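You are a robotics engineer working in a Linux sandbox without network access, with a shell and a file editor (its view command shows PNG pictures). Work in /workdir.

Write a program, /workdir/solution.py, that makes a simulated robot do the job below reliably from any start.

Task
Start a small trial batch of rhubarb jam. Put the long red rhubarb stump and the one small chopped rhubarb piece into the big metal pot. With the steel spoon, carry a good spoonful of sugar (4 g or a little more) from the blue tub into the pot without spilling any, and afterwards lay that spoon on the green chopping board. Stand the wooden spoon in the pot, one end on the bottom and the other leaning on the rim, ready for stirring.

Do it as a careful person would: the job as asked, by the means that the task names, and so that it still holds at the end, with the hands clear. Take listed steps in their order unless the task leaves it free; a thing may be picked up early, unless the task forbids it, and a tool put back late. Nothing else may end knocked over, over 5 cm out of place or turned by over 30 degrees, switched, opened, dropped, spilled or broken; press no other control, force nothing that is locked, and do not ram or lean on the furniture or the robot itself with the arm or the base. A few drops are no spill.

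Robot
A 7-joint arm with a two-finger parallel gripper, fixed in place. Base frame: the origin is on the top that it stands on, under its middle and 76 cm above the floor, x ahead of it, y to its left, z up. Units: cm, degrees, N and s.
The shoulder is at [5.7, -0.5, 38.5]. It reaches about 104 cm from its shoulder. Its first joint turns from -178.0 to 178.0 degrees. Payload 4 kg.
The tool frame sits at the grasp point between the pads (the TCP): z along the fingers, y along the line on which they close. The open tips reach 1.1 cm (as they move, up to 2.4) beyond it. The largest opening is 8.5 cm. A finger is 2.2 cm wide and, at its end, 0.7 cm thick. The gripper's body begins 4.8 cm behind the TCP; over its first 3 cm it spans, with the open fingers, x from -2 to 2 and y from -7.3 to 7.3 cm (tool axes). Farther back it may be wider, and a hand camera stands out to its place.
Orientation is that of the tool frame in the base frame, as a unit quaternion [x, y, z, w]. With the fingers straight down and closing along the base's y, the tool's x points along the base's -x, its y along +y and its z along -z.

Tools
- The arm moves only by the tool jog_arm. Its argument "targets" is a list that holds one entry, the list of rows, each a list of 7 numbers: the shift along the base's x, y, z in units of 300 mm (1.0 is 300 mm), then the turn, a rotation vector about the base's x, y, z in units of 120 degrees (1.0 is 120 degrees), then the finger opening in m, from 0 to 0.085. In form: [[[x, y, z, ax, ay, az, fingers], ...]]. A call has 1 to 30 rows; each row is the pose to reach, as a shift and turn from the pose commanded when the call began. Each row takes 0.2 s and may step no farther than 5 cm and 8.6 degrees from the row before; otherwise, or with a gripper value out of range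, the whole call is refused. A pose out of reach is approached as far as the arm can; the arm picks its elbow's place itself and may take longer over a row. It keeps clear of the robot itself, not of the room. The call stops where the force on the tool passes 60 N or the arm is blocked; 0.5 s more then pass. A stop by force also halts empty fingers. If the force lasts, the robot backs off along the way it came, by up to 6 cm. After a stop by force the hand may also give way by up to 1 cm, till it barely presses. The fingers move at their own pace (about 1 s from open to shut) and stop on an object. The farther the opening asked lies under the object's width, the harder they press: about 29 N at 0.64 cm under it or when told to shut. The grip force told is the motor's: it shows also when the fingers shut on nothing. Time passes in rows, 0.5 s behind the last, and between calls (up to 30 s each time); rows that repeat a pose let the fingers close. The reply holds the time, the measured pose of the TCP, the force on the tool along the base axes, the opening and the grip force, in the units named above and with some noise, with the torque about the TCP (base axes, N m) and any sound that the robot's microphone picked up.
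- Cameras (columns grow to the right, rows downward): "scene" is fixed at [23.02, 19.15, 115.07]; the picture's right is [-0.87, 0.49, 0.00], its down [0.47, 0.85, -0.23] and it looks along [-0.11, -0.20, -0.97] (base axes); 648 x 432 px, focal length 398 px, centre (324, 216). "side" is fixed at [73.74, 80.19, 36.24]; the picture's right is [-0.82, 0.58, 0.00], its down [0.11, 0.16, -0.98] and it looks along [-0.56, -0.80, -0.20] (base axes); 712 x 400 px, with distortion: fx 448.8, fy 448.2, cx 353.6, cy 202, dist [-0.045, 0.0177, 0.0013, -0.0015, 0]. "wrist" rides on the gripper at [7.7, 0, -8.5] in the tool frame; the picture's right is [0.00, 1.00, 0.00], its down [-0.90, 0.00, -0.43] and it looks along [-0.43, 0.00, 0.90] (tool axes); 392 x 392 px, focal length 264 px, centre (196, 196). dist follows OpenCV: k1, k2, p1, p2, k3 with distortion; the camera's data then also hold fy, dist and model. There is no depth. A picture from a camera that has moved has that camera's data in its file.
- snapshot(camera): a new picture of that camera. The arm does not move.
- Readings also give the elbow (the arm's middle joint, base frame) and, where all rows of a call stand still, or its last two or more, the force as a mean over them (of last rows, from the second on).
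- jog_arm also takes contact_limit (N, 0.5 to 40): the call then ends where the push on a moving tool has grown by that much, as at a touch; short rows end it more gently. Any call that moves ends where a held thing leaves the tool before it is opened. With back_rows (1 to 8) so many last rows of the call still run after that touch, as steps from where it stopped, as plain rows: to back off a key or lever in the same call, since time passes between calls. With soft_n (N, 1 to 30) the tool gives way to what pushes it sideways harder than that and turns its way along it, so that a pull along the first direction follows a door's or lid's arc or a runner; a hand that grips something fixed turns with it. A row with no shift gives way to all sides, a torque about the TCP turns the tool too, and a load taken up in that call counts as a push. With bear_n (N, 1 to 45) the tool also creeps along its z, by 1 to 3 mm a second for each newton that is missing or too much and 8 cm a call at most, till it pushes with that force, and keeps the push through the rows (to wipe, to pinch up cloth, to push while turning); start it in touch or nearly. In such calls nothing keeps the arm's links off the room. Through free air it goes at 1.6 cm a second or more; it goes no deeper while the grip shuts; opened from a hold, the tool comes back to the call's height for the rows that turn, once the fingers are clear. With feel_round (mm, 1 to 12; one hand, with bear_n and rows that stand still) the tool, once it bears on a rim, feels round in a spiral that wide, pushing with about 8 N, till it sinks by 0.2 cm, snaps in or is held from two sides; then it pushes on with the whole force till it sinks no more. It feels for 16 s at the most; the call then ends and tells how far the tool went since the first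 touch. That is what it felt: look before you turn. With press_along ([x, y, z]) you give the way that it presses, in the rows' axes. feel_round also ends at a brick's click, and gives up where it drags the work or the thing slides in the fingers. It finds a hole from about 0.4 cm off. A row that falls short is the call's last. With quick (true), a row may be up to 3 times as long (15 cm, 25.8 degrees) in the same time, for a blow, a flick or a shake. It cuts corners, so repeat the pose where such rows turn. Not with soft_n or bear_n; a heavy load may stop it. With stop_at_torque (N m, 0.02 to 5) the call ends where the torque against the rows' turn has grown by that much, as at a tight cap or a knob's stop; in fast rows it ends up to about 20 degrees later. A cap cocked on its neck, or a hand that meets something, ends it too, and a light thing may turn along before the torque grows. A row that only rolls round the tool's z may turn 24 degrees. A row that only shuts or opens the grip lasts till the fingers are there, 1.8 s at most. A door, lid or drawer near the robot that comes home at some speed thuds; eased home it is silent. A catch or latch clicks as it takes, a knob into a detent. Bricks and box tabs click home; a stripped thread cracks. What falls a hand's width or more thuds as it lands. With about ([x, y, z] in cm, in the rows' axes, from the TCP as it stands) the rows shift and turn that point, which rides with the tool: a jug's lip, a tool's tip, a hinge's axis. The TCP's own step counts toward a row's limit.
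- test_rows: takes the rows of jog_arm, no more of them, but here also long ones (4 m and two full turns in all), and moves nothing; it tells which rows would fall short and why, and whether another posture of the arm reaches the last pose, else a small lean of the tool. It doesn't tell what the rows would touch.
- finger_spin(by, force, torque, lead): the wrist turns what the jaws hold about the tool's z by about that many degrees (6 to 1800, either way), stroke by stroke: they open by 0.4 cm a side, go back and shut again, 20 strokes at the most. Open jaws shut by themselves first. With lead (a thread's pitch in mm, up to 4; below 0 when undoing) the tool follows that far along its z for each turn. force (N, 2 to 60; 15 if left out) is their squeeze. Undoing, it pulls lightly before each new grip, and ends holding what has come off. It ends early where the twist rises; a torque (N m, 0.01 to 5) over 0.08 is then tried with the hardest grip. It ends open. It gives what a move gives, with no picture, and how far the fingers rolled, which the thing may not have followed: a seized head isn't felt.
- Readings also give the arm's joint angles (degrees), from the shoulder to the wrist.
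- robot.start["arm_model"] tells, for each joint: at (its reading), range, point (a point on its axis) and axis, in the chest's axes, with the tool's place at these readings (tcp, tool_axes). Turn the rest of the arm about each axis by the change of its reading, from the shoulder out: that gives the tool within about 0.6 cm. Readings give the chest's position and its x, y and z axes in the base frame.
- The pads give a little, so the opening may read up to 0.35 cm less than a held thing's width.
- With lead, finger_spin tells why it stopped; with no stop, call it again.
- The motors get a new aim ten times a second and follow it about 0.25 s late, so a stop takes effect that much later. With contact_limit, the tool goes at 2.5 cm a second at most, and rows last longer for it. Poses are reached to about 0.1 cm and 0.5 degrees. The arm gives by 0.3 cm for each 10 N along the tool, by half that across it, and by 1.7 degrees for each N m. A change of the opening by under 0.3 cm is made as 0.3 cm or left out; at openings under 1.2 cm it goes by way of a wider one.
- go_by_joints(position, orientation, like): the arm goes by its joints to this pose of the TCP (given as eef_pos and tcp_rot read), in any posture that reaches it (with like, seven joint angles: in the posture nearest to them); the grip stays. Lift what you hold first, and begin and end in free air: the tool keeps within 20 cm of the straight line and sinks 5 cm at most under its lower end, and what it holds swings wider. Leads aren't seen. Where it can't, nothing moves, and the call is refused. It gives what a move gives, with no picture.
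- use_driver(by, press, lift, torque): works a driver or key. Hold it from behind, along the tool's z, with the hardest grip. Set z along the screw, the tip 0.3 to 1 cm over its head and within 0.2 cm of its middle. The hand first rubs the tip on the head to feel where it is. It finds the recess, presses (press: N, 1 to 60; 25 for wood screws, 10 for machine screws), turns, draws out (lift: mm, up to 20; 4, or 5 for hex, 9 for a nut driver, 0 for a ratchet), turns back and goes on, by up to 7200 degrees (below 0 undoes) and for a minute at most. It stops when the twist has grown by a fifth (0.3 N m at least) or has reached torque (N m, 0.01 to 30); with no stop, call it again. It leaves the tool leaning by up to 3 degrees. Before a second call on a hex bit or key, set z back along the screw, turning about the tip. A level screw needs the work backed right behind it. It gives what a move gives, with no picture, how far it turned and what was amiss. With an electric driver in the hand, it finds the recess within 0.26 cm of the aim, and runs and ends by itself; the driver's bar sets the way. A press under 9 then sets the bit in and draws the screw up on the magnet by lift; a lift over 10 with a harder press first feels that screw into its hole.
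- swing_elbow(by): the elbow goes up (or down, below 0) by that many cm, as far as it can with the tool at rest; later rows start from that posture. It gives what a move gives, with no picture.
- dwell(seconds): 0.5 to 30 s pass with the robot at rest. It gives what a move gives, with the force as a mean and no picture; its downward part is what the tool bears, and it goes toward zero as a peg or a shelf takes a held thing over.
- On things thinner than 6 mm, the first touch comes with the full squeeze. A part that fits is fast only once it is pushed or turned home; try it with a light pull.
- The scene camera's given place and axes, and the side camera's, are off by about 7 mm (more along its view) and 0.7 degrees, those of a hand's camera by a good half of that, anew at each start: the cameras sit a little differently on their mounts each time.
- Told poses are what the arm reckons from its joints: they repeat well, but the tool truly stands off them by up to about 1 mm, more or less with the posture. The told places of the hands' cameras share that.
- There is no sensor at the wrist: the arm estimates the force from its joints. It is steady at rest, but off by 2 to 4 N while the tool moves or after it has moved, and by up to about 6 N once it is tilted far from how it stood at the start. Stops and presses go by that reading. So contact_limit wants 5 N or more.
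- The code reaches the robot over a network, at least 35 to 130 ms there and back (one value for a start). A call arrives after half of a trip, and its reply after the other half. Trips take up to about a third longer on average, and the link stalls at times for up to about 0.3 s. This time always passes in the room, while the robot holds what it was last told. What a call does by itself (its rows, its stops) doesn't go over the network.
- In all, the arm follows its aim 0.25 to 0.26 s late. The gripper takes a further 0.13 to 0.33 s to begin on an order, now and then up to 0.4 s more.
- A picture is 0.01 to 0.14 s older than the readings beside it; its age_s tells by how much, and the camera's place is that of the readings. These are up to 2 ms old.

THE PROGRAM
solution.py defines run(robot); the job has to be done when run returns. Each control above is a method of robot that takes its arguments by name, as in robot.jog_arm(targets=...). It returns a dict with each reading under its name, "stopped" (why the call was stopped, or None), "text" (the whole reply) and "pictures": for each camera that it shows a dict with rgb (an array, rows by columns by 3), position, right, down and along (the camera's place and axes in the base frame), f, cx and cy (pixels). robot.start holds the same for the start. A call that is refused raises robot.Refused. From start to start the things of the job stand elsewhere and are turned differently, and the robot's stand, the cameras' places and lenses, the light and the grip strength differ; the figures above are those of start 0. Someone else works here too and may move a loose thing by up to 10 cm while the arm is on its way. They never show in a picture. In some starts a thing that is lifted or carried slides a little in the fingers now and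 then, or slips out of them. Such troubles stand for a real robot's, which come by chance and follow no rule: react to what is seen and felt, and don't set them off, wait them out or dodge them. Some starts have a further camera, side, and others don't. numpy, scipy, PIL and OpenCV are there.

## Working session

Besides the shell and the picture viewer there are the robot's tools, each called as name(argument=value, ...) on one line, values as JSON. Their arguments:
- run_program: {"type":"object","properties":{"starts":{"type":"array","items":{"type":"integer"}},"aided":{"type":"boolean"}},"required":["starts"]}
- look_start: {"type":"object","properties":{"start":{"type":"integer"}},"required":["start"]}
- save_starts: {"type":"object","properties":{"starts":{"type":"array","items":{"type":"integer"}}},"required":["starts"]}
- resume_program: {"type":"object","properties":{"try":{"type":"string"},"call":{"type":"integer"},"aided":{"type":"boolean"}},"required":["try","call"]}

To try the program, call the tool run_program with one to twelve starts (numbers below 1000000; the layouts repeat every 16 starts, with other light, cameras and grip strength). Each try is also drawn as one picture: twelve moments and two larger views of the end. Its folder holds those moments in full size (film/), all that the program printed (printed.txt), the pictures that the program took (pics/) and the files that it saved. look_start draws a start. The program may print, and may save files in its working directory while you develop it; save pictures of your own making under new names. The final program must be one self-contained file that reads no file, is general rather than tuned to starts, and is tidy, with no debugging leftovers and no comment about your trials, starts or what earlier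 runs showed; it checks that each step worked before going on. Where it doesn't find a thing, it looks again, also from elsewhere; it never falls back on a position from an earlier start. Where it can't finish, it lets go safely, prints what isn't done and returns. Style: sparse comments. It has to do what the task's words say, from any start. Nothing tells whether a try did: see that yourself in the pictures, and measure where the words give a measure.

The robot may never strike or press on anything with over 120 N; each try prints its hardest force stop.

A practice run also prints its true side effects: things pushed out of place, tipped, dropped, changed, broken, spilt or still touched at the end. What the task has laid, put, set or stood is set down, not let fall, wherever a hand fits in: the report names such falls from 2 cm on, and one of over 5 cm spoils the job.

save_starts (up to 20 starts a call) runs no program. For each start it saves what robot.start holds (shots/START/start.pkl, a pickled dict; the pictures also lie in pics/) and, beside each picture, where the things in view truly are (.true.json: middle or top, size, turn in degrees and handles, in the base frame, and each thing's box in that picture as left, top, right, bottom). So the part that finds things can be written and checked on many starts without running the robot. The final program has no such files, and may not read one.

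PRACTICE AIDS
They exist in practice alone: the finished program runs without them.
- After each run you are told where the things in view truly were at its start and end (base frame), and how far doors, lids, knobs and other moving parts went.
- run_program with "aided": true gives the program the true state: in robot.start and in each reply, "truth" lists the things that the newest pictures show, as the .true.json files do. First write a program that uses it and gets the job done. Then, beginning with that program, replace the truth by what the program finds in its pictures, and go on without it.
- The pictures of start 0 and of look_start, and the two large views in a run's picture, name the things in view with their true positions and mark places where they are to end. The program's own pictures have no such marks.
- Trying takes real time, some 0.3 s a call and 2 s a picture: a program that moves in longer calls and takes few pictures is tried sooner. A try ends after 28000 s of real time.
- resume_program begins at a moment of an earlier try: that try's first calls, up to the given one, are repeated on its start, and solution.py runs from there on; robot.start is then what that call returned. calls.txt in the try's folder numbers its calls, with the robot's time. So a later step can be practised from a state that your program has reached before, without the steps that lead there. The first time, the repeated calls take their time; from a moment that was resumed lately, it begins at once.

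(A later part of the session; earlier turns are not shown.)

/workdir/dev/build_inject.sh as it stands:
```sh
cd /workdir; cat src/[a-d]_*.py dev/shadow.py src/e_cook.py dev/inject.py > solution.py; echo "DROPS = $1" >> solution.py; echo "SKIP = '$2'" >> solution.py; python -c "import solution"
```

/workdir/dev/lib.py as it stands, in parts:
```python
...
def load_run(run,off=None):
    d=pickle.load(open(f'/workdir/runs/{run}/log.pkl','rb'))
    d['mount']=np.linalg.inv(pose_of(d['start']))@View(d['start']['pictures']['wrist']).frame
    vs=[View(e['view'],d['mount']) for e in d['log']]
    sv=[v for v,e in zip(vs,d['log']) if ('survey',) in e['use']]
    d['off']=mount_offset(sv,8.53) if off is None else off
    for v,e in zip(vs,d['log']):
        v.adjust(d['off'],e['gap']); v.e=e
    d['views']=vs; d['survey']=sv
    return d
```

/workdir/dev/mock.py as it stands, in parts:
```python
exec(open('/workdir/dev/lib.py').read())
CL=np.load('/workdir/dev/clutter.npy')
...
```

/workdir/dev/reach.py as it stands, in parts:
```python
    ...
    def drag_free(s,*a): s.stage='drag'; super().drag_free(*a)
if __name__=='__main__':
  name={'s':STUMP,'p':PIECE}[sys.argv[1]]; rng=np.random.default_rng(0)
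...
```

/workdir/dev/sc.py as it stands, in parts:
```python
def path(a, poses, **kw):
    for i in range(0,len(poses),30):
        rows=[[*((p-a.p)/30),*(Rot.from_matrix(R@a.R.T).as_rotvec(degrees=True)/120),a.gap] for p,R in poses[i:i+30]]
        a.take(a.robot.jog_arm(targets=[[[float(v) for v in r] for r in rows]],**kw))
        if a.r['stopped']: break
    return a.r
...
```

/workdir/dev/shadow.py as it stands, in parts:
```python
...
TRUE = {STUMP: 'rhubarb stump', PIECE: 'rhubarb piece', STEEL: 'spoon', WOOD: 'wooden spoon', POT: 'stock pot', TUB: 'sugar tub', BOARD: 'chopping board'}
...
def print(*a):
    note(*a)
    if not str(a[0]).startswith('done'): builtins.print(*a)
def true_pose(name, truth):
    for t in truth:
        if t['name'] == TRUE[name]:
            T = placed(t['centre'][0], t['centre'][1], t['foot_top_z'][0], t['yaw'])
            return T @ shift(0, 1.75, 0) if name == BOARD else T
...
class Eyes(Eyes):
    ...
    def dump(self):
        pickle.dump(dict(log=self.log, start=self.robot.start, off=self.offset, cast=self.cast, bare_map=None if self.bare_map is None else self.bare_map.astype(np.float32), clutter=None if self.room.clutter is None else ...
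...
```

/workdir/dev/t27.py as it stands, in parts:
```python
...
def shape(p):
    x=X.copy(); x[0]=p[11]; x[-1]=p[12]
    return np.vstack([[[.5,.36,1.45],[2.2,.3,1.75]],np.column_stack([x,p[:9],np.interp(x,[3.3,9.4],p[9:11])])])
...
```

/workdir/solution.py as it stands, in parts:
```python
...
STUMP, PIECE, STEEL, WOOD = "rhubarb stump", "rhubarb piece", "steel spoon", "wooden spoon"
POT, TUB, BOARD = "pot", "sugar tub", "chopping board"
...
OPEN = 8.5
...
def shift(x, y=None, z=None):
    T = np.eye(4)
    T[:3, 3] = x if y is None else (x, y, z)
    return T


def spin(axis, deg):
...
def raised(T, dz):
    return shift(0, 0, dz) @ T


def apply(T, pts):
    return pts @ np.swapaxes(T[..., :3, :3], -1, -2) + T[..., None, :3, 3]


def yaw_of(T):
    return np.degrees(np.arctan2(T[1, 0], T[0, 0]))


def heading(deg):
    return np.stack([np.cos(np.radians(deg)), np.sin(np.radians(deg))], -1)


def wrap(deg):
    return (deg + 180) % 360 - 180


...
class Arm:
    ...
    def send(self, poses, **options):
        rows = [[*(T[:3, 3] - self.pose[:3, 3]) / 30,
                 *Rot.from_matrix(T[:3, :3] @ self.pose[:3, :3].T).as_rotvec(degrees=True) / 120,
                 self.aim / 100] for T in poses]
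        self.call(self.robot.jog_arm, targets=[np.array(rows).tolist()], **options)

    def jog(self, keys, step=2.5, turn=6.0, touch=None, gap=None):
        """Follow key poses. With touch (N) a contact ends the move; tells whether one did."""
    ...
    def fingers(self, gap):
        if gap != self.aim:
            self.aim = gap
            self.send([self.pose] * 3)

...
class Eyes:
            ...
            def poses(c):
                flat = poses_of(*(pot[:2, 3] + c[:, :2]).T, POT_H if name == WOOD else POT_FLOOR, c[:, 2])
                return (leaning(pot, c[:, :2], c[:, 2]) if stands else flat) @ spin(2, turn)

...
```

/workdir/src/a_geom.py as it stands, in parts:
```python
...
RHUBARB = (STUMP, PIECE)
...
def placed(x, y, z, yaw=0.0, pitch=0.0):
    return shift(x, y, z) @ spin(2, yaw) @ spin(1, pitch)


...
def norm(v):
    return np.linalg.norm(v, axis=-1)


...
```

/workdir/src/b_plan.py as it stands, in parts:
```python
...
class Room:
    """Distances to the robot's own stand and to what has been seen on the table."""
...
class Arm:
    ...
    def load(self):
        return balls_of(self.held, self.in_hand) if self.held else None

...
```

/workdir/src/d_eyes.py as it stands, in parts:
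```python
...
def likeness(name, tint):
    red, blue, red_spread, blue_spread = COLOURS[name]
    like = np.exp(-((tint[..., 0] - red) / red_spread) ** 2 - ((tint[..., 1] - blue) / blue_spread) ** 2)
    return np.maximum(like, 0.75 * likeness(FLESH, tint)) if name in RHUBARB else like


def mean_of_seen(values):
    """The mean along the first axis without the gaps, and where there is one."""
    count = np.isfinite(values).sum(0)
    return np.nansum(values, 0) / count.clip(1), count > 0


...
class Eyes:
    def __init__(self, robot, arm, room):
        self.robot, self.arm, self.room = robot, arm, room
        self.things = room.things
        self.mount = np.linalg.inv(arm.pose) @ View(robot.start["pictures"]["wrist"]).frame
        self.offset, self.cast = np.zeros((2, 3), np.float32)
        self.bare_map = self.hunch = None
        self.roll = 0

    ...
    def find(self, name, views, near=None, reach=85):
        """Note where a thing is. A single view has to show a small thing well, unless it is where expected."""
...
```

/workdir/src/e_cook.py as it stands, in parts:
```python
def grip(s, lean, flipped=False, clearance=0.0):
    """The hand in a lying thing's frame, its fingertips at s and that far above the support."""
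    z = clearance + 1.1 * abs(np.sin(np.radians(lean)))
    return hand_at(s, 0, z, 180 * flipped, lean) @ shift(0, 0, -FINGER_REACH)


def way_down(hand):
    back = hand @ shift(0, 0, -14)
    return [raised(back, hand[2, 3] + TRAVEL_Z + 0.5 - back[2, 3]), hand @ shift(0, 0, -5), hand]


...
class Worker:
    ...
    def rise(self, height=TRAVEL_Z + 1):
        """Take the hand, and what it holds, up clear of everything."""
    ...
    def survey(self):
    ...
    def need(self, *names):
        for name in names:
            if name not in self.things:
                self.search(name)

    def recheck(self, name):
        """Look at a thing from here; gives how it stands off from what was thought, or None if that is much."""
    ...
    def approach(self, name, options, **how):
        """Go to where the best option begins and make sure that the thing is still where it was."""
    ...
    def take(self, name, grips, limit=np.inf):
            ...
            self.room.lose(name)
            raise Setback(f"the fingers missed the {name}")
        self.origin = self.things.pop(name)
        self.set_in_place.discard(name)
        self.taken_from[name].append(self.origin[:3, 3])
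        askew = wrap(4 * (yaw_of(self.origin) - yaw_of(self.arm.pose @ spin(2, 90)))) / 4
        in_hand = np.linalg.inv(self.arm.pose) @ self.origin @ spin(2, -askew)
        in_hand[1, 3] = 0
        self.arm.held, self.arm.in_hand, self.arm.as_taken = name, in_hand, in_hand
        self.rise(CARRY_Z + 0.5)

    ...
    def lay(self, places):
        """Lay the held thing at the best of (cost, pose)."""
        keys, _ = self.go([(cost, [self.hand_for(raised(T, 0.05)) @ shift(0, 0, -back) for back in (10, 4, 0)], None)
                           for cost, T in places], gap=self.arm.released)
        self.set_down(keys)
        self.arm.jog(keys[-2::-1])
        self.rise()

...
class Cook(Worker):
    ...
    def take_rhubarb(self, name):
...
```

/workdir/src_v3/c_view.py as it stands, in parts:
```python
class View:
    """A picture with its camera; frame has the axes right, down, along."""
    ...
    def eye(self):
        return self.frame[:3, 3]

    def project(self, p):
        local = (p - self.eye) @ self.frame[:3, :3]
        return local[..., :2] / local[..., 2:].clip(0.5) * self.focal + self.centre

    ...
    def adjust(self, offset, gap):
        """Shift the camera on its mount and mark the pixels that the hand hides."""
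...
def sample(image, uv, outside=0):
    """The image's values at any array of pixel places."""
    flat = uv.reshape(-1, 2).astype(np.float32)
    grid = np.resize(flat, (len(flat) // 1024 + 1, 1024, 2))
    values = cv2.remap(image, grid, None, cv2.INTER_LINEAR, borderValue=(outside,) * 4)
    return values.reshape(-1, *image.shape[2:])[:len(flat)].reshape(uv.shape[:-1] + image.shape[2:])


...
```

run_program(starts=[58,59,60,61,62,52], aided=true)

```text
start 58: the program ran to its end; ended at 337 s after 169 calls; force stops 0; side effects: piece was dropped, not set down; rhubarb piece was let fall 11 cm into its place; picture: runs/025_start58/film.png
truly, at the start (base frame, cm): rhubarb stump middle [40.0, 28.3, 1.7], turned -76.0 degrees; stock pot middle [33.0, -4.0, 8.0], turned -45.0 degrees; rhubarb piece middle [32.2, 34.3, 1.6], turned -55.0 degrees; spoon middle [6.2, 27.3, 0.9], turned 128.0 degrees; sugar tub middle [18.0, -20.0, 7.3], turned -90.0 degrees; chopping board middle [32.6, 37.9, 0.4], turned -89.0 degrees; wooden spoon middle [32.0, 18.0, 0.8], turned 0.0 degrees; pot top [33.0, -4.0, 0.5], turned -45.0 degrees
truly, at the end (base frame, cm): rhubarb stump middle [28.3, -0.7, 1.4], turned 133.0 degrees; stock pot middle [33.0, -4.0, 8.0], turned -45.0 degrees; rhubarb piece middle [31.2, -7.2, 1.3], turned 169.0 degrees; spoon middle [6.2, 27.3, 0.9], turned 128.0 degrees; sugar tub middle [18.0, -20.0, 7.3], turned -90.0 degrees; chopping board middle [32.6, 37.8, 0.4], turned -89.0 degrees; wooden spoon middle [32.0, 18.0, 0.8], turned 0.0 degrees; pot top [33.0, -4.0, 0.5], turned -45.0 degrees
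truly, parts that move: shutter button slides from 0 (shut) to 2 (open) mm: -0 at the start, -0 to -0 on the way, -0 at the end
setback: the rhubarb stump slipped out of the fingers
setback: the rhubarb stump slipped out of the fingers
setback: the rhubarb piece slipped out of the fingers
setback: the rhubarb piece slipped out of the fingers
setback: the rhubarb piece has been moved

start 59: the program ran to its end; ended at 936 s after 406 calls; force stops 0; side effects: piece was dropped, not set down; rhubarb piece was let fall 20 cm into its place; picture: runs/025_start59/film.png
truly, at the start (base frame, cm): rhubarb stump middle [40.0, 23.3, 1.7], turned -76.0 degrees; stock pot middle [33.0, -9.0, 8.0], turned -45.0 degrees; rhubarb piece middle [32.2, 29.3, 1.6], turned -55.0 degrees; spoon middle [5.3, 28.3, 0.9], turned -37.0 degrees; sugar tub middle [18.0, -25.0, 7.3], turned -90.0 degrees; chopping board middle [32.6, 32.9, 0.4], turned -89.0 degrees; wooden spoon middle [32.0, 13.0, 0.8], turned 0.0 degrees; pot top [33.0, -9.0, 0.5], turned -45.0 degrees
truly, at the end (base frame, cm): rhubarb stump middle [36.3, -7.2, 1.4], turned 103.0 degrees; stock pot middle [33.0, -9.0, 8.0], turned -45.0 degrees; rhubarb piece middle [31.7, 3.4, 0.8], turned 6.0 degrees; spoon middle [5.3, 28.3, 0.9], turned -37.0 degrees; sugar tub middle [18.0, -25.0, 7.3], turned -90.0 degrees; chopping board middle [32.6, 32.9, 0.4], turned -89.0 degrees; wooden spoon middle [32.0, 13.0, 0.8], turned 0.0 degrees; pot top [33.0, -9.0, 0.5], turned -45.0 degrees
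truly, parts that move: shutter button slides from 0 (shut) to 2 (open) mm: -0 at the start, -0 to -0 on the way, -0 at the end
setback: the rhubarb stump slipped out of the fingers
setback: the rhubarb stump slipped out of the fingers
setback: the rhubarb piece slipped out of the fingers
setback: no clear way for the arm
setback: no clear way for the arm
setback: no clear way for the arm
setback: no clear way for the arm
setback: no clear way for the arm
setback: the rhubarb piece does not stay put
setback: no clear way for the arm
setback: no clear way for the arm
setback: the rhubarb piece does not stay put
setback: no clear way for the arm
setback: no clear way for the arm
FAILED add_rhubarb ('rhubarb piece',)

start 60: the program ran to its end; ended at 321 s after 172 calls; force stops 0; side effects: none; picture: runs/025_start60/film.png
truly, at the start (base frame, cm): rhubarb stump middle [40.0, 28.3, 1.7], turned -76.0 degrees; stock pot middle [33.0, -4.0, 8.0], turned -45.0 degrees; rhubarb piece middle [32.2, 34.3, 1.6], turned -55.0 degrees; spoon middle [9.1, 33.7, 0.9], turned 163.0 degrees; sugar tub middle [18.0, -20.0, 7.3], turned -90.0 degrees; chopping board middle [32.6, 37.9, 0.4], turned -89.0 degrees; wooden spoon middle [32.0, 18.0, 0.8], turned 0.0 degrees; pot top [33.0, -4.0, 0.5], turned -45.0 degrees
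truly, at the end (base frame, cm): rhubarb stump middle [34.8, 0.8, 1.4], turned 62.0 degrees; stock pot middle [33.0, -4.0, 8.0], turned -45.0 degrees; rhubarb piece middle [34.9, -7.9, 1.4], turned -179.0 degrees; spoon middle [9.1, 33.7, 0.9], turned 163.0 degrees; sugar tub middle [18.0, -20.0, 7.3], turned -90.0 degrees; chopping board middle [33.0, 38.3, 0.4], turned -86.0 degrees; wooden spoon middle [31.9, 17.8, 0.8], turned 0.0 degrees; pot top [33.0, -4.0, 0.5], turned -45.0 degrees
truly, parts that move: shutter button slides from 0 (shut) to 2 (open) mm: -0 at the start, -0 to -0 on the way, -0 at the end
setback: the rhubarb stump slipped out of the fingers
setback: the rhubarb stump slipped out of the fingers
setback: the rhubarb piece slipped out of the fingers
setback: the rhubarb piece slipped out of the fingers

start 61: the program ran to its end; ended at 351 s after 177 calls; force stops 0; side effects: none; picture: runs/025_start61/film.png
truly, at the start (base frame, cm): rhubarb stump middle [40.0, 28.3, 1.7], turned -76.0 degrees; stock pot middle [33.0, -4.0, 8.0], turned -45.0 degrees; rhubarb piece middle [32.2, 34.3, 1.6], turned -55.0 degrees; spoon middle [7.7, 35.7, 0.9], turned -128.0 degrees; sugar tub middle [18.0, -20.0, 7.3], turned -90.0 degrees; chopping board middle [32.6, 37.9, 0.4], turned -89.0 degrees; wooden spoon middle [32.0, 18.0, 0.8], turned 0.0 degrees; pot top [33.0, -4.0, 0.5], turned -45.0 degrees
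truly, at the end (base frame, cm): rhubarb stump middle [33.5, 1.1, 1.0], turned 82.0 degrees; stock pot middle [33.0, -4.0, 8.0], turned -45.0 degrees; rhubarb piece middle [29.8, -10.1, 1.3], turned -121.0 degrees; spoon middle [7.7, 35.7, 0.9], turned -128.0 degrees; sugar tub middle [18.0, -20.0, 7.3], turned -90.0 degrees; chopping board middle [32.8, 37.9, 0.4], turned -88.0 degrees; wooden spoon middle [32.0, 18.0, 0.8], turned 0.0 degrees; pot top [33.0, -4.0, 0.5], turned -45.0 degrees
truly, parts that move: shutter button slides from 0 (shut) to 2 (open) mm: -0 at the start, -0 to -0 on the way, -0 at the end
setback: the rhubarb stump slipped out of the fingers
setback: the rhubarb stump slipped out of the fingers
setback: the rhubarb piece slipped out of the fingers
setback: the rhubarb piece slipped out of the fingers

start 62: the program ran to its end; ended at 375 s after 197 calls; force stops 0; side effects: stalk end was dropped, not set down; rhubarb stump was let fall 24 cm into its place; picture: runs/025_start62/film.png
truly, at the start (base frame, cm): rhubarb stump middle [40.0, 23.3, 1.7], turned -76.0 degrees; stock pot middle [33.0, -9.0, 8.0], turned -45.0 degrees; rhubarb piece middle [32.2, 29.3, 1.6], turned -55.0 degrees; spoon middle [5.0, 39.7, 0.9], turned 177.0 degrees; sugar tub middle [18.0, -25.0, 7.3], turned -90.0 degrees; chopping board middle [32.6, 32.9, 0.4], turned -89.0 degrees; wooden spoon middle [32.0, 13.0, 0.8], turned 0.0 degrees; pot top [33.0, -9.0, 0.5], turned -45.0 degrees; rhubarb stalk middle [29.8, 58.7, 20.2], turned -89.0 degrees; rhubarb stalk middle [22.0, 62.8, 26.8], turned -81.0 degrees; rhubarb stalk middle [20.4, 60.2, 19.9], turned -140.0 degrees; rhubarb stalk middle [31.3, 67.0, 24.1], turned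 -28.0 degrees; rhubarb stalk middle [23.9, 58.9, 14.2], turned -85.0 degrees; rhubarb stalk middle [32.3, 66.1, 20.7], turned -71.0 degrees; rhubarb stalk middle [26.1, 67.6, 23.6], turned -17.0 degrees; rhubarb stalk middle [17.3, 64.8, 19.9], turned 171.0 degrees
truly, at the end (base frame, cm): rhubarb stump middle [36.2, -5.9, 1.4], turned 82.0 degrees; stock pot middle [33.0, -9.0, 8.0], turned -45.0 degrees; rhubarb piece middle [31.7, -11.9, 1.4], turned 79.0 degrees; spoon middle [5.0, 39.7, 0.9], turned 177.0 degrees; sugar tub middle [18.0, -25.0, 7.3], turned -90.0 degrees; chopping board middle [32.6, 32.9, 0.4], turned -89.0 degrees; wooden spoon middle [32.0, 13.0, 0.8], turned 0.0 degrees; pot top [33.0, -9.0, 0.5], turned -45.0 degrees
truly, parts that move: shutter button slides from 0 (shut) to 2 (open) mm: -0 at the start, -0 to -0 on the way, -0 at the end
setback: the rhubarb stump slipped out of the fingers
setback: the rhubarb stump slipped out of the fingers
setback: the rhubarb piece slipped out of the fingers
setback: the rhubarb piece slipped out of the fingers

start 52: the program ran to its end; ended at 441 s after 235 calls; force stops 0; side effects: none; picture: runs/025_start52/film.png
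truly, at the start (base frame, cm): rhubarb stump middle [16.7, 40.0, 1.7], turned 14.0 degrees; stock pot middle [49.0, 33.0, 8.0], turned 45.0 degrees; rhubarb piece middle [10.7, 32.2, 1.6], turned 35.0 degrees; spoon middle [22.9, 1.4, 0.9], turned -175.0 degrees; sugar tub middle [65.0, 18.0, 7.3], turned 0.0 degrees; chopping board middle [7.1, 32.6, 0.4], turned 1.0 degrees; wooden spoon middle [27.0, 32.0, 0.8], turned 90.0 degrees; pot top [49.0, 33.0, 0.5], turned 45.0 degrees; rhubarb stalk middle [-18.7, 29.8, 20.2], turned 1.0 degrees
truly, at the end (base frame, cm): rhubarb stump middle [47.4, 36.3, 1.4], turned 122.0 degrees; stock pot middle [49.0, 33.0, 8.0], turned 45.0 degrees; rhubarb piece middle [54.3, 27.8, 1.3], turned -132.0 degrees; spoon middle [22.9, 1.4, 0.9], turned -175.0 degrees; sugar tub middle [65.0, 18.0, 7.3], turned 0.0 degrees; chopping board middle [7.2, 32.6, 0.4], turned 1.0 degrees; wooden spoon middle [27.0, 32.0, 0.8], turned 90.0 degrees
truly, parts that move: shutter button slides from 0 (shut) to 2 (open) mm: -0 at the start, -0 to -0 on the way, -0 at the end
setback: the rhubarb stump slipped out of the fingers
setback: no clear way for the arm
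setback: the rhubarb stump slipped out of the fingers
setback: the rhubarb piece slipped out of the fingers
setback: the rhubarb piece has been moved
setback: the rhubarb piece slipped out of the fingers
setback: no clear way for the arm
setback: no clear way for the arm
setback: no clear way for the arm
```

```bash
cd /workdir; for s in 58 59 60 61 62 52; do echo == $s; grep -h "DROP\|DRAG\|dragged\|setback" runs/025_start$s/shadow.txt | uniq -c | sed -E 's/ +/ /g; s/rhubarb //; s/ out of the fingers//' | cut -c1-60| grep -v slipped | tr '\n' '|'; echo; done; cat dev/where.py; python dev/where.py 'rhubarb piece' 025_start58 025_start59 025_start52; python dev/where.py 'rhubarb stump' 025_start62 025_start52
```

```text
== 58
 1 DROP stump in travel at [34.5 1.2 28.2]| 1 DROP stump in travel at [32.7 -2.4 28.2]| 1 DROP piece in jog at [34.3 -2.7 21. ]| 1 DROP piece in travel at [34.9 -4.3 15.2]| 1 setback: the piece has been moved|
== 59
 1 DROP stump in travel at [33.5 -6.6 30. ]| 1 DROP stump in travel at [30.9 -9. 23.2]| 1 DROP piece in travel at [32.6 5.8 23.6]| 1 DRAG piece [-9.65 8.06 0. ]| 1 setback: no clear way for the arm| 1 DRAG piece [-9.65 8.06 0. ]| 1 setback: no clear way for the arm| 1 DRAG piece [-9.65 8.06 0. ]| 1 setback: no clear way for the arm| 1 DRAG piece [-9.8 8.03 0. ]| 1 dragged to [-13.85 11.49 0. ]| 1 setback: no clear way for the arm| 1 DRAG piece [-9.82 8.3 0. ]| 1 dragged to [-12.52 12.45 0. ]| 1 setback: no clear way for the arm| 1 DRAG piece [-9.82 8.06 0. ]| 1 setback: the piece does not stay put| 1 DRAG piece [-9.55 8.09 0. ]| 1 setback: no clear way for the arm| 1 DRAG piece [-9.55 8.09 0. ]| 1 dragged to [-14.54 9.63 0. ]| 1 setback: no clear way for the arm| 1 DRAG piece [-9.66 8.03 0. ]| 1 setback: the piece does not stay put| 1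 DRAG piece [-9.72 7.92 0. ]| 1 setback: no clear way for the arm| 1 DRAG piece [-9.72 7.92 0. ]| 1 dragged to [-10.93 12.94 0. ]| 1 setback: no clear way for the arm|
== 60
 1 DROP stump in travel at [37.3 13.4 20.4]| 1 DROP stump in travel at [31.8 -1. 36.9]| 1 DROP piece in travel at [32.1 21.6 17.3]| 1 DROP piece in travel at [34.9 2.5 26.6]|
== 61
 1 DROP stump in jog at [31.2 -5.6 23.3]| 1 DROP stump in jog at [30.1 -7.8 10.5]| 1 DROP piece in travel at [32.7 24.2 16.2]| 1 DROP piece in travel at [32.2 2. 30.7]|
== 62
 1 DROP stump in travel at [34.4 -3.2 27.9]| 1 DROP stump in travel at [33.8 -9.1 18. ]| 1 DROP piece in travel at [32.3 14.3 18.5]| 1 DROP piece in travel at [29.8 -3.4 30.2]|
== 52
 1 DROP stump in travel at [40.4 33.9 27.4]| 1 DRAG stump [-4.36 -1.69 0.5 ]| 1 dragged to [-2.25 -3.79 0.5 ]| 1 setback: no clear way for the arm| 1 DRAG stump [-4.34 -1.68 0.5 ]| 1 dragged to [-2.17 -3.78 0.5 ]| 1 DROP stump in travel at [49.7 31.4 17.9]| 1 DROP piece in travel at [35.3 31.8 25.9]| 1 setback: the piece has been moved| 1 DROP piece in travel at [48. 30.7 18.2]| 1 DRAG piece [-8.64 -3.65 0.5 ]| 1 setback: no clear way for the arm| 1 DRAG piece [-8.14 -3.81 0.5 ]| 1 setback: no clear way for the arm| 1 DRAG piece [-8.14 -3.81 0.5 ]| 1 setback: no clear way for the arm|
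# where.py run name : distinct true places over time
import pickle,sys
for a in sys.argv[2:]:
  d=pickle.load(open(f'/workdir/runs/{a}/log.pkl','rb')); last=None; out=[]
  for k,e in enumerate(d['log']):
    for t in e['truth']:
        if t['name']==sys.argv[1] and (last is None or max(abs(x-y) for x,y in zip(last,t['centre']))>.25):
            last=t['centre']; out.append(f"#{k}{'H' if e['held'] else ''} {t['centre']} y{t['yaw']:.0f} t{t['tilt']}")
  print(a,' | '.join(out))
025_start58 #0 [32.2, 34.3, 1.6] y-55 t0 | #35H [34.0, -2.4, 31.3] y-140 t0 | #36 [35.7, -3.5, 1.3] y-123 t0 | #39 [34.9, -4.7, 1.3] y-66 t0 | #44H [31.3, -7.7, 31.8] y170 t3 | #45 [31.2, -7.2, 1.3] y169 t0
025_start59 #0 [32.2, 29.3, 1.6] y-55 t0 | #35 [31.7, 3.6, 0.8] y9 t0
025_start52 #0 [10.7, 32.2, 1.6] y35 t0 | #39 [42.4, 31.4, 1.4] y117 t99 | #44 [45.1, 24.2, 1.3] y127 t0 | #69H [54.2, 27.7, 31.3] y-138 t1 | #70 [54.3, 27.8, 1.3] y-132 t0
025_start62 #0 [40.0, 23.3, 1.7] y-76 t0 | #25 [32.0, -10.7, 1.4] y-100 t0 | #28 [31.4, -10.2, 1.4] y-157 t0 | #31H [36.3, -5.8, 31.4] y83 t0 | #32 [36.2, -5.9, 1.4] y82 t0
025_start52 #0 [16.7, 40.0, 1.7] y14 t0 | #25 [47.7, 28.6, 1.0] y-50 t161 | #29 [48.0, 28.8, 1.0] y-54 t161 | #32 [49.8, 30.2, 1.4] y-143 t0 | #35H [47.7, 36.3, 31.6] y123 t6 | #36 [47.4, 36.3, 1.4] y122 t0
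```

```bash
cd /workdir && cat > dev/dragtest.py <<'E'

def run(robot):
    c = Cook(robot); c.survey(); c.need(STUMP, PIECE)
    c.take_rhubarb(STUMP); c.lay([(0, shift(c.things[POT][:3,3] + [0, 0, .5]))])
    for name, lean, flipped, ahead, way, force in ((STUMP,0,0,0,90,8), (STUMP,25,1,.9,-90,8), (STUMP,25,1,1.4,90,8), (PIECE,0,0,0,90,8), (PIECE,35,0,.9,-90,8), (PIECE,35,1,.9,180,5)):
        c.rise(); c.arm.fingers(OPEN)
        def options(T):
            for yaw in (way+180, way+160, way+200, way+90, way):
                p = T @ spin(2, yaw) @ grip(ahead, lean * (1 - 2 * flipped), flipped, 1.2)
                yield abs(wrap(yaw-way-180))/10, [*way_down(p), shift(*2.5*heading(yaw_of(T)+yaw+180),0) @ p], None
        try: (_, above, press, end), _ = c.approach(name, options, gap=.1, ignore=name)
        except NoWay: print('noway'); continue
        t0 = true_pose(name, c.eyes.last.truth)
        c.arm.fingers(0); c.arm.jog([above]); c.arm.jog([press @ shift(0, 0, -1.5), raised(press, -0.8)], step=0.4, touch=6)
        here, move = c.arm.pose, end[:3, 3] - press[:3, 3]; l = c.arm.robot.last
        print(name, lean, flipped, ahead, 'stop', (here[:3,3]-press[:3,3]).round(2), l['force'], 'move', move.round(1))
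        c.arm.send([shift(share * move) @ here for share in np.linspace(-0.3, 1, 20).clip(0)], bear_n=force, press_along=[0, 0, -1]); l = c.arm.robot.last
        c.arm.jog([raised(c.arm.pose, 2.5)]); c.rise(); c.arm.fingers(OPEN); c.recheck(name)
        print('   end', (np.array(l['eef_pos'])-here[:3,3]).round(2), l['force'], l['stopped'], 'moved', (true_pose(name, c.eyes.last.truth)-t0)[:3,3].round(1))
E
cat src/[a-d]_*.py dev/shadow.py src/e_cook.py dev/dragtest.py > solution.py
```

```text
(no output)
```

run_program(starts=[4], aided=true)

```text
start 4: the program ran to its end; ended at 269 s after 121 calls; force stops 0; side effects: none; picture: runs/026_start4/film.png
truly, at the start (base frame, cm): rhubarb stump middle [16.7, 40.0, 1.7], turned 14.0 degrees; stock pot middle [49.0, 33.0, 8.0], turned 45.0 degrees; rhubarb piece middle [10.7, 32.2, 1.6], turned 35.0 degrees; spoon middle [22.9, 1.4, 0.9], turned -175.0 degrees; sugar tub middle [65.0, 18.0, 7.3], turned 0.0 degrees; chopping board middle [7.1, 32.6, 0.4], turned 1.0 degrees; wooden spoon middle [27.0, 32.0, 0.8], turned 90.0 degrees; pot top [49.0, 33.0, 0.5], turned 45.0 degrees
truly, at the end (base frame, cm): rhubarb stump middle [49.1, 35.5, 1.4], turned 4.0 degrees; stock pot middle [49.0, 33.0, 8.0], turned 45.0 degrees; rhubarb piece middle [11.1, 32.7, 1.6], turned 35.0 degrees; spoon middle [22.9, 1.4, 0.9], turned -175.0 degrees; sugar tub middle [65.0, 18.0, 7.3], turned 0.0 degrees; chopping board middle [7.1, 32.6, 0.4], turned 1.0 degrees; wooden spoon middle [27.0, 32.0, 0.8], turned 90.0 degrees; pot top [49.0, 33.0, 0.5], turned 45.0 degrees; rhubarb stalk middle [-18.7, 29.8, 20.2], turned 1.0 degrees; rhubarb stalk middle [-18.9, 23.9, 14.2], turned 5.0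 degrees; rhubarb stalk middle [-20.2, 20.4, 19.9], turned -50.0 degrees; wrist strap middle [-15.3, 18.1, 0.2]; rhubarb stalk middle [-23.6, 27.3, 14.1], turned -32.0 degrees; rhubarb stalk middle [-22.8, 22.0, 26.8], turned 9.0 degrees; rhubarb stalk middle [-21.8, 18.9, 12.6], turned -71.0 degrees; rhubarb stalk middle [-26.1, 32.3, 20.7], turned 19.0 degrees
rhubarb stump 0 0 0 stop [0.08 0.09 0.31] [1.9, -0.2, 1.9] move [-0.1  2.5  0. ]
   end [0.07 2.38 0.  ] [1.4, -5.1, 7.2] None moved [-0.1  2.4  0. ]
noway
noway
rhubarb piece 0 0 0 stop [0.06 0.06 0.41] [1.2, -1.0, 2.6] move [-1.4  2.1  0. ]
   end [-1.29  1.96 -0.04] [3.5, -5.5, 7.9] None moved [-1.4  2.   0. ]
rhubarb piece 35 0 0.9 stop [ 0.42 -0.18  0.38] [0.4, -1.6, 2.2] move [ 2.  -1.4  0. ]
   end [ 1.81 -1.46 -0.04] [-2.8, 1.7, 8.9] None moved [ 1.9 -1.5  0. ]
rhubarb piece 35 1 0.9 stop [ 0.37 -0.19  0.27] [0.9, -1.0, 1.5] move [ 2.1 -1.4  0. ]
   end [ 2.08 -1.43 -1.42] [-0.7, -1.5, 2.6] None moved [-0.1  0.   0. ]
```

```bash
cd /workdir && sh dev/build_inject.sh "{STUMP: (4, 10, 2), PIECE: (4, 10, 2)}" "add_sugar lay_spoon stand_spoon" && cat >> solution.py <<'E'
class Done(Exception): pass
class Arm(Arm):
    n = 0
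    def send(self, poses, **o):
        if 'bear_n' not in o: return super().send(poses, **o)
        l = self.robot.last; name = CUR[0]; G = true_pose(name, l['truth'] if l.get('truth') else CUR[1].eyes.last.truth); here = self.pose
        tip = apply(here, np.array([[1.1, 0, 2.35], [-1.1, 0, 2.35]])) - G[:3, 3]
        print('tips rel. foot', tip.round(2).tolist(), 'yaw', round(yaw_of(G)), 'est', (self.room.things[name] - G)[:3, 3].round(1), l['force'], l['stopped'], 'move', (poses[-1] - here)[:3, 3].round(1))
        super().send(poses, **o); l = self.robot.last
        print('  end', (self.pose - here)[:3, 3].round(2), l['force'], l['stopped'])
        self.n += 1
        if self.n == 2: raise Done
class Cook(Cook):
    def drag_free(self, name, grips): CUR[:] = name, self; super().drag_free(name, grips)
CUR = []
run0 = run
def run(robot):
    with contextlib.suppress(Done): run0(robot)
E
```

```text
(no output)
```

run_program(starts=[59,52], aided=true)

```text
start 59: the program ran to its end; ended at 449 s after 224 calls; force stops 0; side effects: stalk end was dropped, not set down; piece was dropped, not set down; rhubarb stump was let fall 23 cm into its place; rhubarb piece was let fall 25 cm into its place; picture: runs/027_start59/film.png
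truly, at the start (base frame, cm): rhubarb stump middle [40.0, 23.3, 1.7], turned -76.0 degrees; stock pot middle [33.0, -9.0, 8.0], turned -45.0 degrees; rhubarb piece middle [32.2, 29.3, 1.6], turned -55.0 degrees; spoon middle [5.3, 28.3, 0.9], turned -37.0 degrees; sugar tub middle [18.0, -25.0, 7.3], turned -90.0 degrees; chopping board middle [32.6, 32.9, 0.4], turned -89.0 degrees; wooden spoon middle [32.0, 13.0, 0.8], turned 0.0 degrees; pot top [33.0, -9.0, 0.5], turned -45.0 degrees
truly, at the end (base frame, cm): rhubarb stump middle [29.7, -12.9, 1.4], turned -112.0 degrees; stock pot middle [32.9, -9.1, 8.0], turned -45.0 degrees; rhubarb piece middle [27.4, -7.0, 1.3], turned -81.0 degrees; spoon middle [5.3, 28.3, 0.9], turned -37.0 degrees; sugar tub middle [18.0, -25.0, 7.3], turned -90.0 degrees; chopping board middle [32.6, 32.9, 0.4], turned -89.0 degrees; wooden spoon middle [32.0, 13.0, 0.8], turned 0.0 degrees; pot top [32.9, -9.1, 0.5], turned -45.0 degrees
truly, parts that move: shutter button slides from 0 (shut) to 2 (open) mm: -0 at the start, -0 to -0 on the way, -0 at the end
setback: the rhubarb stump slipped out of the fingers
setback: the rhubarb stump slipped out of the fingers
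setback: the rhubarb piece slipped out of the fingers
setback: the rhubarb piece slipped out of the fingers
setback: no clear way for the arm
setback: no clear way for the arm
setback: no clear way for the arm
tips rel. foot [[0.61, -1.04, 1.19], [0.54, 0.76, 2.45]] yaw -138 est [ 0.7 -0.7  0. ] [1.6, 0.3, 1.4] stopped in row 15: the force on the tool changed by as much as was asked; the commanded pose now lies on the row's line, as far along as the tool got move [-0. -3.  0.]
  end [-0.11 -2.63 -1.27] [1.7, 4.7, 7.7] None

start 52: the program ran to its end; ended at 319 s after 165 calls; force stops 0; side effects: none; picture: runs/027_start52/film.png
truly, at the start (base frame, cm): rhubarb stump middle [16.7, 40.0, 1.7], turned 14.0 degrees; stock pot middle [49.0, 33.0, 8.0], turned 45.0 degrees; rhubarb piece middle [10.7, 32.2, 1.6], turned 35.0 degrees; spoon middle [22.9, 1.4, 0.9], turned -175.0 degrees; sugar tub middle [65.0, 18.0, 7.3], turned 0.0 degrees; chopping board middle [7.1, 32.6, 0.4], turned 1.0 degrees; wooden spoon middle [27.0, 32.0, 0.8], turned 90.0 degrees; pot top [49.0, 33.0, 0.5], turned 45.0 degrees; rhubarb stalk middle [-18.7, 29.8, 20.2], turned 1.0 degrees
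truly, at the end (base frame, cm): rhubarb stump middle [50.2, 31.7, 1.4], turned 161.0 degrees; stock pot middle [49.0, 33.0, 8.0], turned 45.0 degrees; rhubarb piece middle [52.0, 27.7, 1.3], turned 99.0 degrees; spoon middle [22.9, 1.4, 0.9], turned -175.0 degrees; sugar tub middle [65.0, 18.0, 7.3], turned 0.0 degrees; chopping board middle [7.1, 32.6, 0.4], turned 1.0 degrees; wooden spoon middle [27.0, 32.0, 0.8], turned 90.0 degrees; pot top [49.0, 33.0, 0.5], turned 45.0 degrees
truly, parts that move: shutter button slides from 0 (shut) to 2 (open) mm: -0 at the start, -0 to -0 on the way, -0 at the end
setback: the rhubarb stump slipped out of the fingers
setback: the rhubarb stump slipped out of the fingers
setback: the rhubarb piece slipped out of the fingers
setback: the rhubarb piece slipped out of the fingers
```

```bash
cd /workdir && for s in 027_start59 027_start52; do grep -h "DROP" runs/$s/shadow.txt | sed -E 's/ +/ /g; s/rhubarb //' | tr '\n' '|'; echo; python dev/where.py 'rhubarb stump' $s;  python dev/where.py 'rhubarb piece' $s; done; sed -n '/DRAG/,$p' runs/027_start59/shadow.txt | sed -E 's/ +/ /g; s/rhubarb //' | cut -c1-80 | tail -22; for s in 58 59 60 61 52; do python dev/where.py 'rhubarb stump' 025_start$s; done;  for s in 60 61 62; do python dev/where.py 'rhubarb piece' 025_start$s; done
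```

```text
DROP stump in travel at [33.3 -6.9 30.2]|DROP stump in travel at [30.3 -6.7 28.7]|DROP piece in travel at [33.7 1.1 28.4]|DROP piece in travel at [29.7 -4.2 30.4]|
027_start59 #0 [40.0, 23.3, 1.7] y-76 t0 | #25 [26.2, -8.1, 1.4] y160 t0 | #28 [32.8, -1.5, 1.4] y131 t0 | #31H [30.1, -13.5, 31.3] y-111 t0 | #32 [29.8, -12.9, 1.4] y-112 t0
027_start59 #0 [32.2, 29.3, 1.6] y-55 t0 | #35 [34.7, -2.4, 1.3] y-107 t0 | #38 [30.6, 0.1, 1.3] y-138 t0 | #64H [27.3, -7.4, 31.3] y-81 t0 | #65 [27.4, -7.0, 1.3] y-81 t0
DROP stump in travel at [28.6 37.1 18.9]|DROP stump in travel at [35.7 34.2 24.8]|DROP piece in travel at [45.9 35.9 31.7]|DROP piece in travel at [46.2 32.1 22.8]|
027_start52 #0 [16.7, 40.0, 1.7] y14 t0 | #25 [32.8, 36.1, 1.5] y-14 t94 | #32 [44.6, 33.7, 1.4] y-56 t0 | #35H [50.4, 31.8, 31.4] y162 t5 | #36 [50.2, 31.7, 1.4] y161 t0
027_start52 #0 [10.7, 32.2, 1.6] y35 t0 | #39 [44.3, 36.3, 1.4] y-130 t99 | #42 [45.5, 26.4, 1.3] y72 t0 | #45H [52.0, 27.6, 31.4] y99 t4 | #46 [52.0, 27.7, 1.3] y99 t0
DRAG piece [-7.68 4.7 0.5 ]
setback: no clear way for the arm
 offset [ 0.03 -0.33 0.16] cast [ 0.07 -0.1 0. ]
 39/136 pot 0.61 dx -0.01 dy 0.07 dz 0.00 yaw 1.0 
 39/136 sugar tub 0.54 dx 0.28 dy 0.08 
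 39/136 chopping board 0.63 dx -0.27 dy -0.11 dz 0.00 yaw 1.0 
 39/136 wooden spoon 0.63 dx 0.08 dy 0.06 dz 0.00 yaw 0.7 
 39/136 steel spoon 0.60 dx -0.15 dy -0.08 dz 0.00 yaw 0.5 
DRAG piece [-7.68 4.7 0.5 ]
 60/186 piece 0.50 dx -0.10 dy 0.88 dz 0.00 yaw -9.7 [ 0.56 10.35]
tips rel. foot [[0.61, -1.04, 1.19], [0.54, 0.76, 2.45]] yaw -138 est [ 0.7 -0.7
 end [-0.11 -2.63 -1.27] [1.7, 4.7, 7.7] None
 dragged to [-5.08 2.68 0.5 ]
 61/195 piece 0.71 dx -0.12 dy 0.48 dz 0.00 yaw -4.6 [3.32 5.16]
 62/197 piece 0.68 dx -0.16 dy 0.52 dz 0.00 yaw -2.3 [0.06 2.28]
 63/199 piece 0.61 dx 0.03 dy 1.20 dz 0.00 yaw -9.1 [0.7 6.84]
 64/206 pot 0.51 dx -0.09 dy 0.47 dz 0.00 yaw 1.0 [0.27 0. ]
 65/212 piece 0.80 dx -0.30 dy 0.35 dz 0.00 yaw 0.6 [ 1.15 19.72]
done: put the piece into the pot
done: carry a spoonful of sugar into the pot
done: lay the steel spoon on the board
done: stand the wooden spoon in the pot
025_start58 #0 [40.0, 28.3, 1.7] y-76 t0 | #25 [33.9, -7.4, 1.4] y-78 t0 | #28 [34.1, 2.8, 1.4] y62 t0 | #31H [29.2, -1.1, 31.3] y130 t1 | #32 [28.3, -0.7, 1.4] y133 t0
025_start59 #0 [40.0, 23.3, 1.7] y-76 t0 | #25 [27.0, -12.4, 1.4] y-157 t0 | #28 [29.8, -8.9, 1.4] y-155 t0 | #31H [36.3, -7.5, 31.4] y103 t2 | #32 [36.3, -7.2, 1.4] y103 t0
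025_start60 #0 [40.0, 28.3, 1.7] y-76 t0 | #25 [35.7, 10.9, 0.9] y-42 t0 | #32 [28.8, -3.8, 1.4] y-164 t0 | #35H [35.2, 0.7, 31.3] y62 t2 | #36 [34.8, 0.8, 1.4] y62 t0
025_start61 #0 [40.0, 28.3, 1.7] y-76 t0 | #25H [31.0, -5.4, 31.4] y-140 t1 | #26 [26.4, -3.5, 1.1] y-173 t168 | #34H [29.6, -8.9, 31.1] y-116 t168 | #35 [29.1, -7.8, 1.0] y-135 t161 | #38H [32.9, 0.7, 31.2] y75 t148 | #39 [33.5, 1.1, 1.0] y77 t161
025_start52 #0 [16.7, 40.0, 1.7] y14 t0 | #25 [47.7, 28.6, 1.0] y-50 t161 | #29 [48.0, 28.8, 1.0] y-54 t161 | #32 [49.8, 30.2, 1.4] y-143 t0 | #35H [47.7, 36.3, 31.6] y123 t6 | #36 [47.4, 36.3, 1.4] y122 t0
025_start60 #0 [32.2, 34.3, 1.6] y-55 t0 | #39 [41.9, 21.2, 0.9] y176 t94 | #42 [28.8, -3.8, 1.4] y132 t94 | #45H [34.5, -8.3, 31.4] y-180 t96 | #46 [34.9, -7.9, 1.4] y-179 t94
025_start61 #0 [32.2, 34.3, 1.6] y-55 t0 | #25H [32.5, 34.4, 1.6] y-54 t0 | #42 [32.9, 22.1, 0.9] y-3 t99 | #45 [26.6, -3.8, 1.3] y-133 t179 | #48H [30.0, -10.0, 31.3] y-121 t179 | #49 [29.8, -10.1, 1.3] y-121 t179
025_start62 #0 [32.2, 29.3, 1.6] y-55 t0 | #35 [31.2, 8.4, 0.9] y-17 t142 | #55 [31.6, -6.0, 1.4] y-54 t94 | #58H [31.5, -12.2, 31.6] y79 t89 | #59 [31.7, -11.9, 1.4] y79 t94
```

```bash
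cd /workdir && cat dev/lib.py; cat > dev/rh.py <<'E'
# rhubarb finds replayed from logs
exec(open('/workdir/dev/lib.py').read())
import types
def eyes_for(d,e):
    room=Room(); room.things.update(e['things']); room.clutter=cKDTree(d['clutter'])
    arm=types.SimpleNamespace(pose=np.eye(4),held=e['held'],in_hand=e['in_hand'],as_taken=e['as_taken'],gap=e['gap'],grams=0)
    st=d['start']; P=shift(np.array(st['eef_pos'],float)); P[:3,:3]=Rot.from_quat(st['tcp_rot']).as_matrix(); arm.pose=P
    ey=Eyes(types.SimpleNamespace(start=st),arm,room); ey.offset,ey.cast,ey.bare_map=d['off'],d['cast'],d.get('bare_map')
    v=View(e['view'],ey.mount); v.adjust(d['off'],e['gap']); return ey,v
def cases():
    if os.path.exists('/tmp/rh.pkl'): return pickle.load(open('/tmp/rh.pkl','rb'))
    out=[]
    for f in sorted(glob.glob('/workdir/runs/02[2-9]*/log.pkl')):
        d=pickle.load(open(f,'rb')); log=d.pop('log'); d['start']={k:d['start'][k] for k in ('eef_pos','tcp_rot')}|{'pictures':{'wrist':d['start']['pictures']['wrist']}}; seen={}
        for k,e in enumerate(log):
            for u in e['use']:
                if u[0]=='find' and u[1] in RHUBARB and u[2] is not None and u[3]<14:
                    t=[t for t in e['truth'] if t['name']==TRUE[u[1]]]
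                    if not t or norm(np.array(t[0]['centre'][:2])-u[2][:2,3])>4: continue
                    key=(u[1],tuple(np.round(t[0]['centre'])))
                    seen[key]=seen.get(key,0)+1
                    if seen[key]<=3: out.append((f.split('/')[-2],k,d,e,u,t[0]))
                    break
    pickle.dump(out,open('/tmp/rh.pkl','wb')); return out
def evaluate(C):
    R=[]
    for run,k,d,e,u,t in C:
        ey,v=eyes_for(d,e); ey.find(u[1],[v],placed(*u[2][:2,3]+[.3,-.3],0,yaw_of(u[2])+5),5); T,val=ey.hunch
        G=placed(*t['centre'],t['yaw']); 
        if u[1]==STUMP: G=G@shift(0,.35*np.cos(np.radians(t['tilt'])),0)
        E=np.linalg.inv(G)@T; p=90 if u[1]==PIECE else 180
        ob=np.degrees(np.arctan2(norm(v.eye[:2]-G[:2,3]),v.eye[2]-G[2,3]))
        R.append((u[1]==PIECE,t['tilt'],ob,val,E[0,3],E[1,3],(yaw_of(E)+p/2)%p-p/2))
    return np.array(R)
def report(R,tag=''):
    for nm,m in (('stump',(R[:,0]==0)&(R[:,1]<40)),('stump inv',(R[:,0]==0)&(R[:,1]>130)),('stump side',(R[:,0]==0)&(R[:,1]>=40)&(R[:,1]<=130)),('piece',(R[:,0]==1)&(R[:,2]<25)),('piece obl',(R[:,0]==1)&(R[:,2]>=25))):
        r=R[m]; e=norm(r[:,4:6])
        if len(r): print(f'{tag:10}{nm:11} n{len(r):3} score p10 {np.percentile(r[:,3],10):.2f} med {np.median(r[:,3]):.2f} | err med {np.median(e):.2f} p90 {np.percentile(e,90):.2f} max {e.max():.2f} mean {r[:,4:6].mean(0).round(2)} | yaw p90 {np.percentile(abs(r[:,6]),90):.0f}')
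if __name__=='__main__':
    C=cases(); report(evaluate(C))
E
export OMP_NUM_THREADS=1; time python dev/rh.py
```

```text
import pickle,time,glob,sys,os,json
from PIL import Image
for _f in sorted(glob.glob('/workdir/src/[a-z]_*.py')): exec(compile(open(_f).read(),_f,'exec'))
np.set_printoptions(precision=2,suppress=True,linewidth=200)
def save(name,ims,cols=None,scale=1):
    if not isinstance(ims,list): ims=[ims]
    ims=[np.clip(i,0,255).astype(np.uint8) for i in ims]
    ims=[np.dstack([i]*3) if i.ndim==2 else i for i in ims]
    if scale!=1: ims=[cv2.resize(i,None,fx=scale,fy=scale,interpolation=cv2.INTER_CUBIC if scale>1 else cv2.INTER_AREA) for i in ims]
    cols=cols or len(ims); h=max(i.shape[0] for i in ims)+2; w=max(i.shape[1] for i in ims)+2
    M=np.zeros((-(-len(ims)//cols)*h,cols*w,3),np.uint8)
    for k,i in enumerate(ims): M[k//cols*h:k//cols*h+i.shape[0],k%cols*w:k%cols*w+i.shape[1]]=i
    Image.fromarray(M).save('/workdir/pics/'+name+'.png')
def pose_of(st):
    T=shift(np.array(st['eef_pos'],float)); T[:3,:3]=Rot.from_quat(st['tcp_rot']).as_matrix(); return T
def draw(v,pts,col=(0,255,0),im=None,k=1,r=0):
    if im is None: im=cv2.resize(v.rgb,None,fx=k,fy=k,interpolation=cv2.INTER_CUBIC)
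    for u,w in (v.project(pts).reshape(-1,2)+.5)*k-.5: cv2.circle(im,(int(round(u)),int(round(w))),r,col,-1)
    return im
_src=open('/workdir/dev/truth_eyes.py').read(); exec(_src[:_src.index('class Eyes')])
def load_run(run,off=None):
    d=pickle.load(open(f'/workdir/runs/{run}/log.pkl','rb'))
    d['mount']=np.linalg.inv(pose_of(d['start']))@View(d['start']['pictures']['wrist']).frame
    vs=[View(e['view'],d['mount']) for e in d['log']]
    sv=[v for v,e in zip(vs,d['log']) if ('survey',) in e['use']]
    d['off']=mount_offset(sv,8.53) if off is None else off
    for v,e in zip(vs,d['log']):
        v.adjust(d['off'],e['gap']); v.e=e
    d['views']=vs; d['survey']=sv
    return d
          stump       n 96 score p10 0.66 med 0.71 | err med 0.27 p90 0.49 max 1.06 mean [-0.17  0.1 ] | yaw p90 2
          stump inv   n 46 score p10 0.46 med 0.53 | err med 0.33 p90 0.63 max 0.87 mean [-0.24 -0.05] | yaw p90 6
          stump side  n  3 score p10 0.42 med 0.43 | err med 0.30 p90 0.31 max 0.31 mean [-0.02  0.14] | yaw p90 7
          piece       n 74 score p10 0.41 med 0.74 | err med 0.20 p90 0.37 max 0.51 mean [ 0.02 -0.07] | yaw p90 4
          piece obl   n 51 score p10 0.60 med 0.73 | err med 0.24 p90 0.55 max 1.20 mean [-0.13  0.  ] | yaw p90 8
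real	0m32.749s
user	0m30.090s
sys	0m1.681s
```

```bash
cd /workdir && cat > /tmp/a.py <<'E'
exec(open('/workdir/dev/rh.py').read().rsplit("if __name__",1)[0])
C=cases()[::2]
M0=Matcher
class Matcher(M0):
    def __call__(self, poses):
        base, inward = apply(poses, self.points), self.inward @ poses[:, :3, :3].transpose(0, 2, 1)
        values = np.full((max(1, len(self.sights)), *base.shape[:2]), np.nan)
        for value, (view, image, step) in zip(values, self.sights):
            points=base.copy(); to=view.eye-base
            points[...,2]+=MID+H*np.tanh(4*(inward*to).sum(-1)/to[...,2])
            inner, outer = (sample(image, view.project(points + k * inward), np.nan) for k in (step, -step))
            core = sample(image, view.project(points + 0.7 * inward), np.nan) if self.name in RHUBARB else inner
            unrest = np.nan_to_num(norm(outer - np.roll(outer, 1, 1)))
            edge = np.tanh(norm(inner - outer) / 0.4) - 0.5 * np.tanh(unrest / 0.4)
            value[:] = edge * likeness(self.name, core)
        value, seen = mean_of_seen(values)
        return value.sum(1) / np.sqrt(seen.sum(1).clip(1) * len(self.points))
for MID,H in eval(sys.argv[1]): report(evaluate(C),f'{MID} {H}')
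E
export OMP_NUM_THREADS=1; python /tmp/a.py "[(0,0),(-.15,.3)]" > /tmp/s.txt & python /tmp/a.py "[(-.15,.55),(-.15,0)]"; wait; cat /tmp/s.txt
```

```text
-0.15 0.55stump       n 47 score p10 0.61 med 0.68 | err med 0.33 p90 0.52 max 0.63 mean [-0.22  0.15] | yaw p90 3
-0.15 0.55stump inv   n 22 score p10 0.45 med 0.51 | err med 0.28 p90 0.51 max 0.62 mean [-0.19 -0.04] | yaw p90 7
-0.15 0.55stump side  n  1 score p10 0.41 med 0.41 | err med 0.19 p90 0.19 max 0.19 mean [ 0.01 -0.19] | yaw p90 9
-0.15 0.55piece       n 37 score p10 0.42 med 0.75 | err med 0.20 p90 0.37 max 0.51 mean [ 0.03 -0.06] | yaw p90 3
-0.15 0.55piece obl   n 28 score p10 0.63 med 0.75 | err med 0.21 p90 0.34 max 0.47 mean [ 0.01 -0.02] | yaw p90 3
-0.15 0   stump       n 47 score p10 0.66 med 0.71 | err med 0.22 p90 0.48 max 0.62 mean [-0.12  0.1 ] | yaw p90 2
-0.15 0   stump inv   n 22 score p10 0.45 med 0.51 | err med 0.31 p90 0.78 max 1.06 mean [-0.27 -0.07] | yaw p90 6
-0.15 0   stump side  n  1 score p10 0.43 med 0.43 | err med 0.16 p90 0.16 max 0.16 mean [-0.03 -0.15] | yaw p90 9
-0.15 0   piece       n 37 score p10 0.39 med 0.74 | err med 0.21 p90 0.38 max 0.51 mean [-0.02 -0.07] | yaw p90 3
-0.15 0   piece obl   n 28 score p10 0.62 med 0.74 | err med 0.27 p90 0.54 max 0.78 mean [-0.17  0.  ] | yaw p90 8
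0 0       stump       n 47 score p10 0.65 med 0.71 | err med 0.27 p90 0.50 max 0.68 mean [-0.18  0.09] | yaw p90 2
0 0       stump inv   n 22 score p10 0.45 med 0.51 | err med 0.32 p90 0.69 max 0.79 mean [-0.26 -0.07] | yaw p90 6
0 0       stump side  n  1 score p10 0.43 med 0.43 | err med 0.20 p90 0.20 max 0.20 mean [-0.02 -0.19] | yaw p90 9
0 0       piece       n 37 score p10 0.39 med 0.74 | err med 0.23 p90 0.38 max 0.51 mean [ 0.01 -0.07] | yaw p90 4
0 0       piece obl   n 28 score p10 0.63 med 0.73 | err med 0.23 p90 0.49 max 0.91 mean [-0.11 -0.  ] | yaw p90 7
-0.15 0.3 stump       n 47 score p10 0.64 med 0.70 | err med 0.32 p90 0.48 max 0.62 mean [-0.19  0.14] | yaw p90 2
-0.15 0.3 stump inv   n 22 score p10 0.45 med 0.52 | err med 0.32 p90 0.61 max 0.79 mean [-0.22 -0.04] | yaw p90 7
-0.15 0.3 stump side  n  1 score p10 0.42 med 0.42 | err med 0.18 p90 0.18 max 0.18 mean [-0.01 -0.18] | yaw p90 9
-0.15 0.3 piece       n 37 score p10 0.40 med 0.75 | err med 0.20 p90 0.36 max 0.51 mean [ 0.01 -0.07] | yaw p90 2
-0.15 0.3 piece obl   n 28 score p10 0.63 med 0.72 | err med 0.27 p90 0.49 max 0.60 mean [-0.13 -0.01] | yaw p90 3
```

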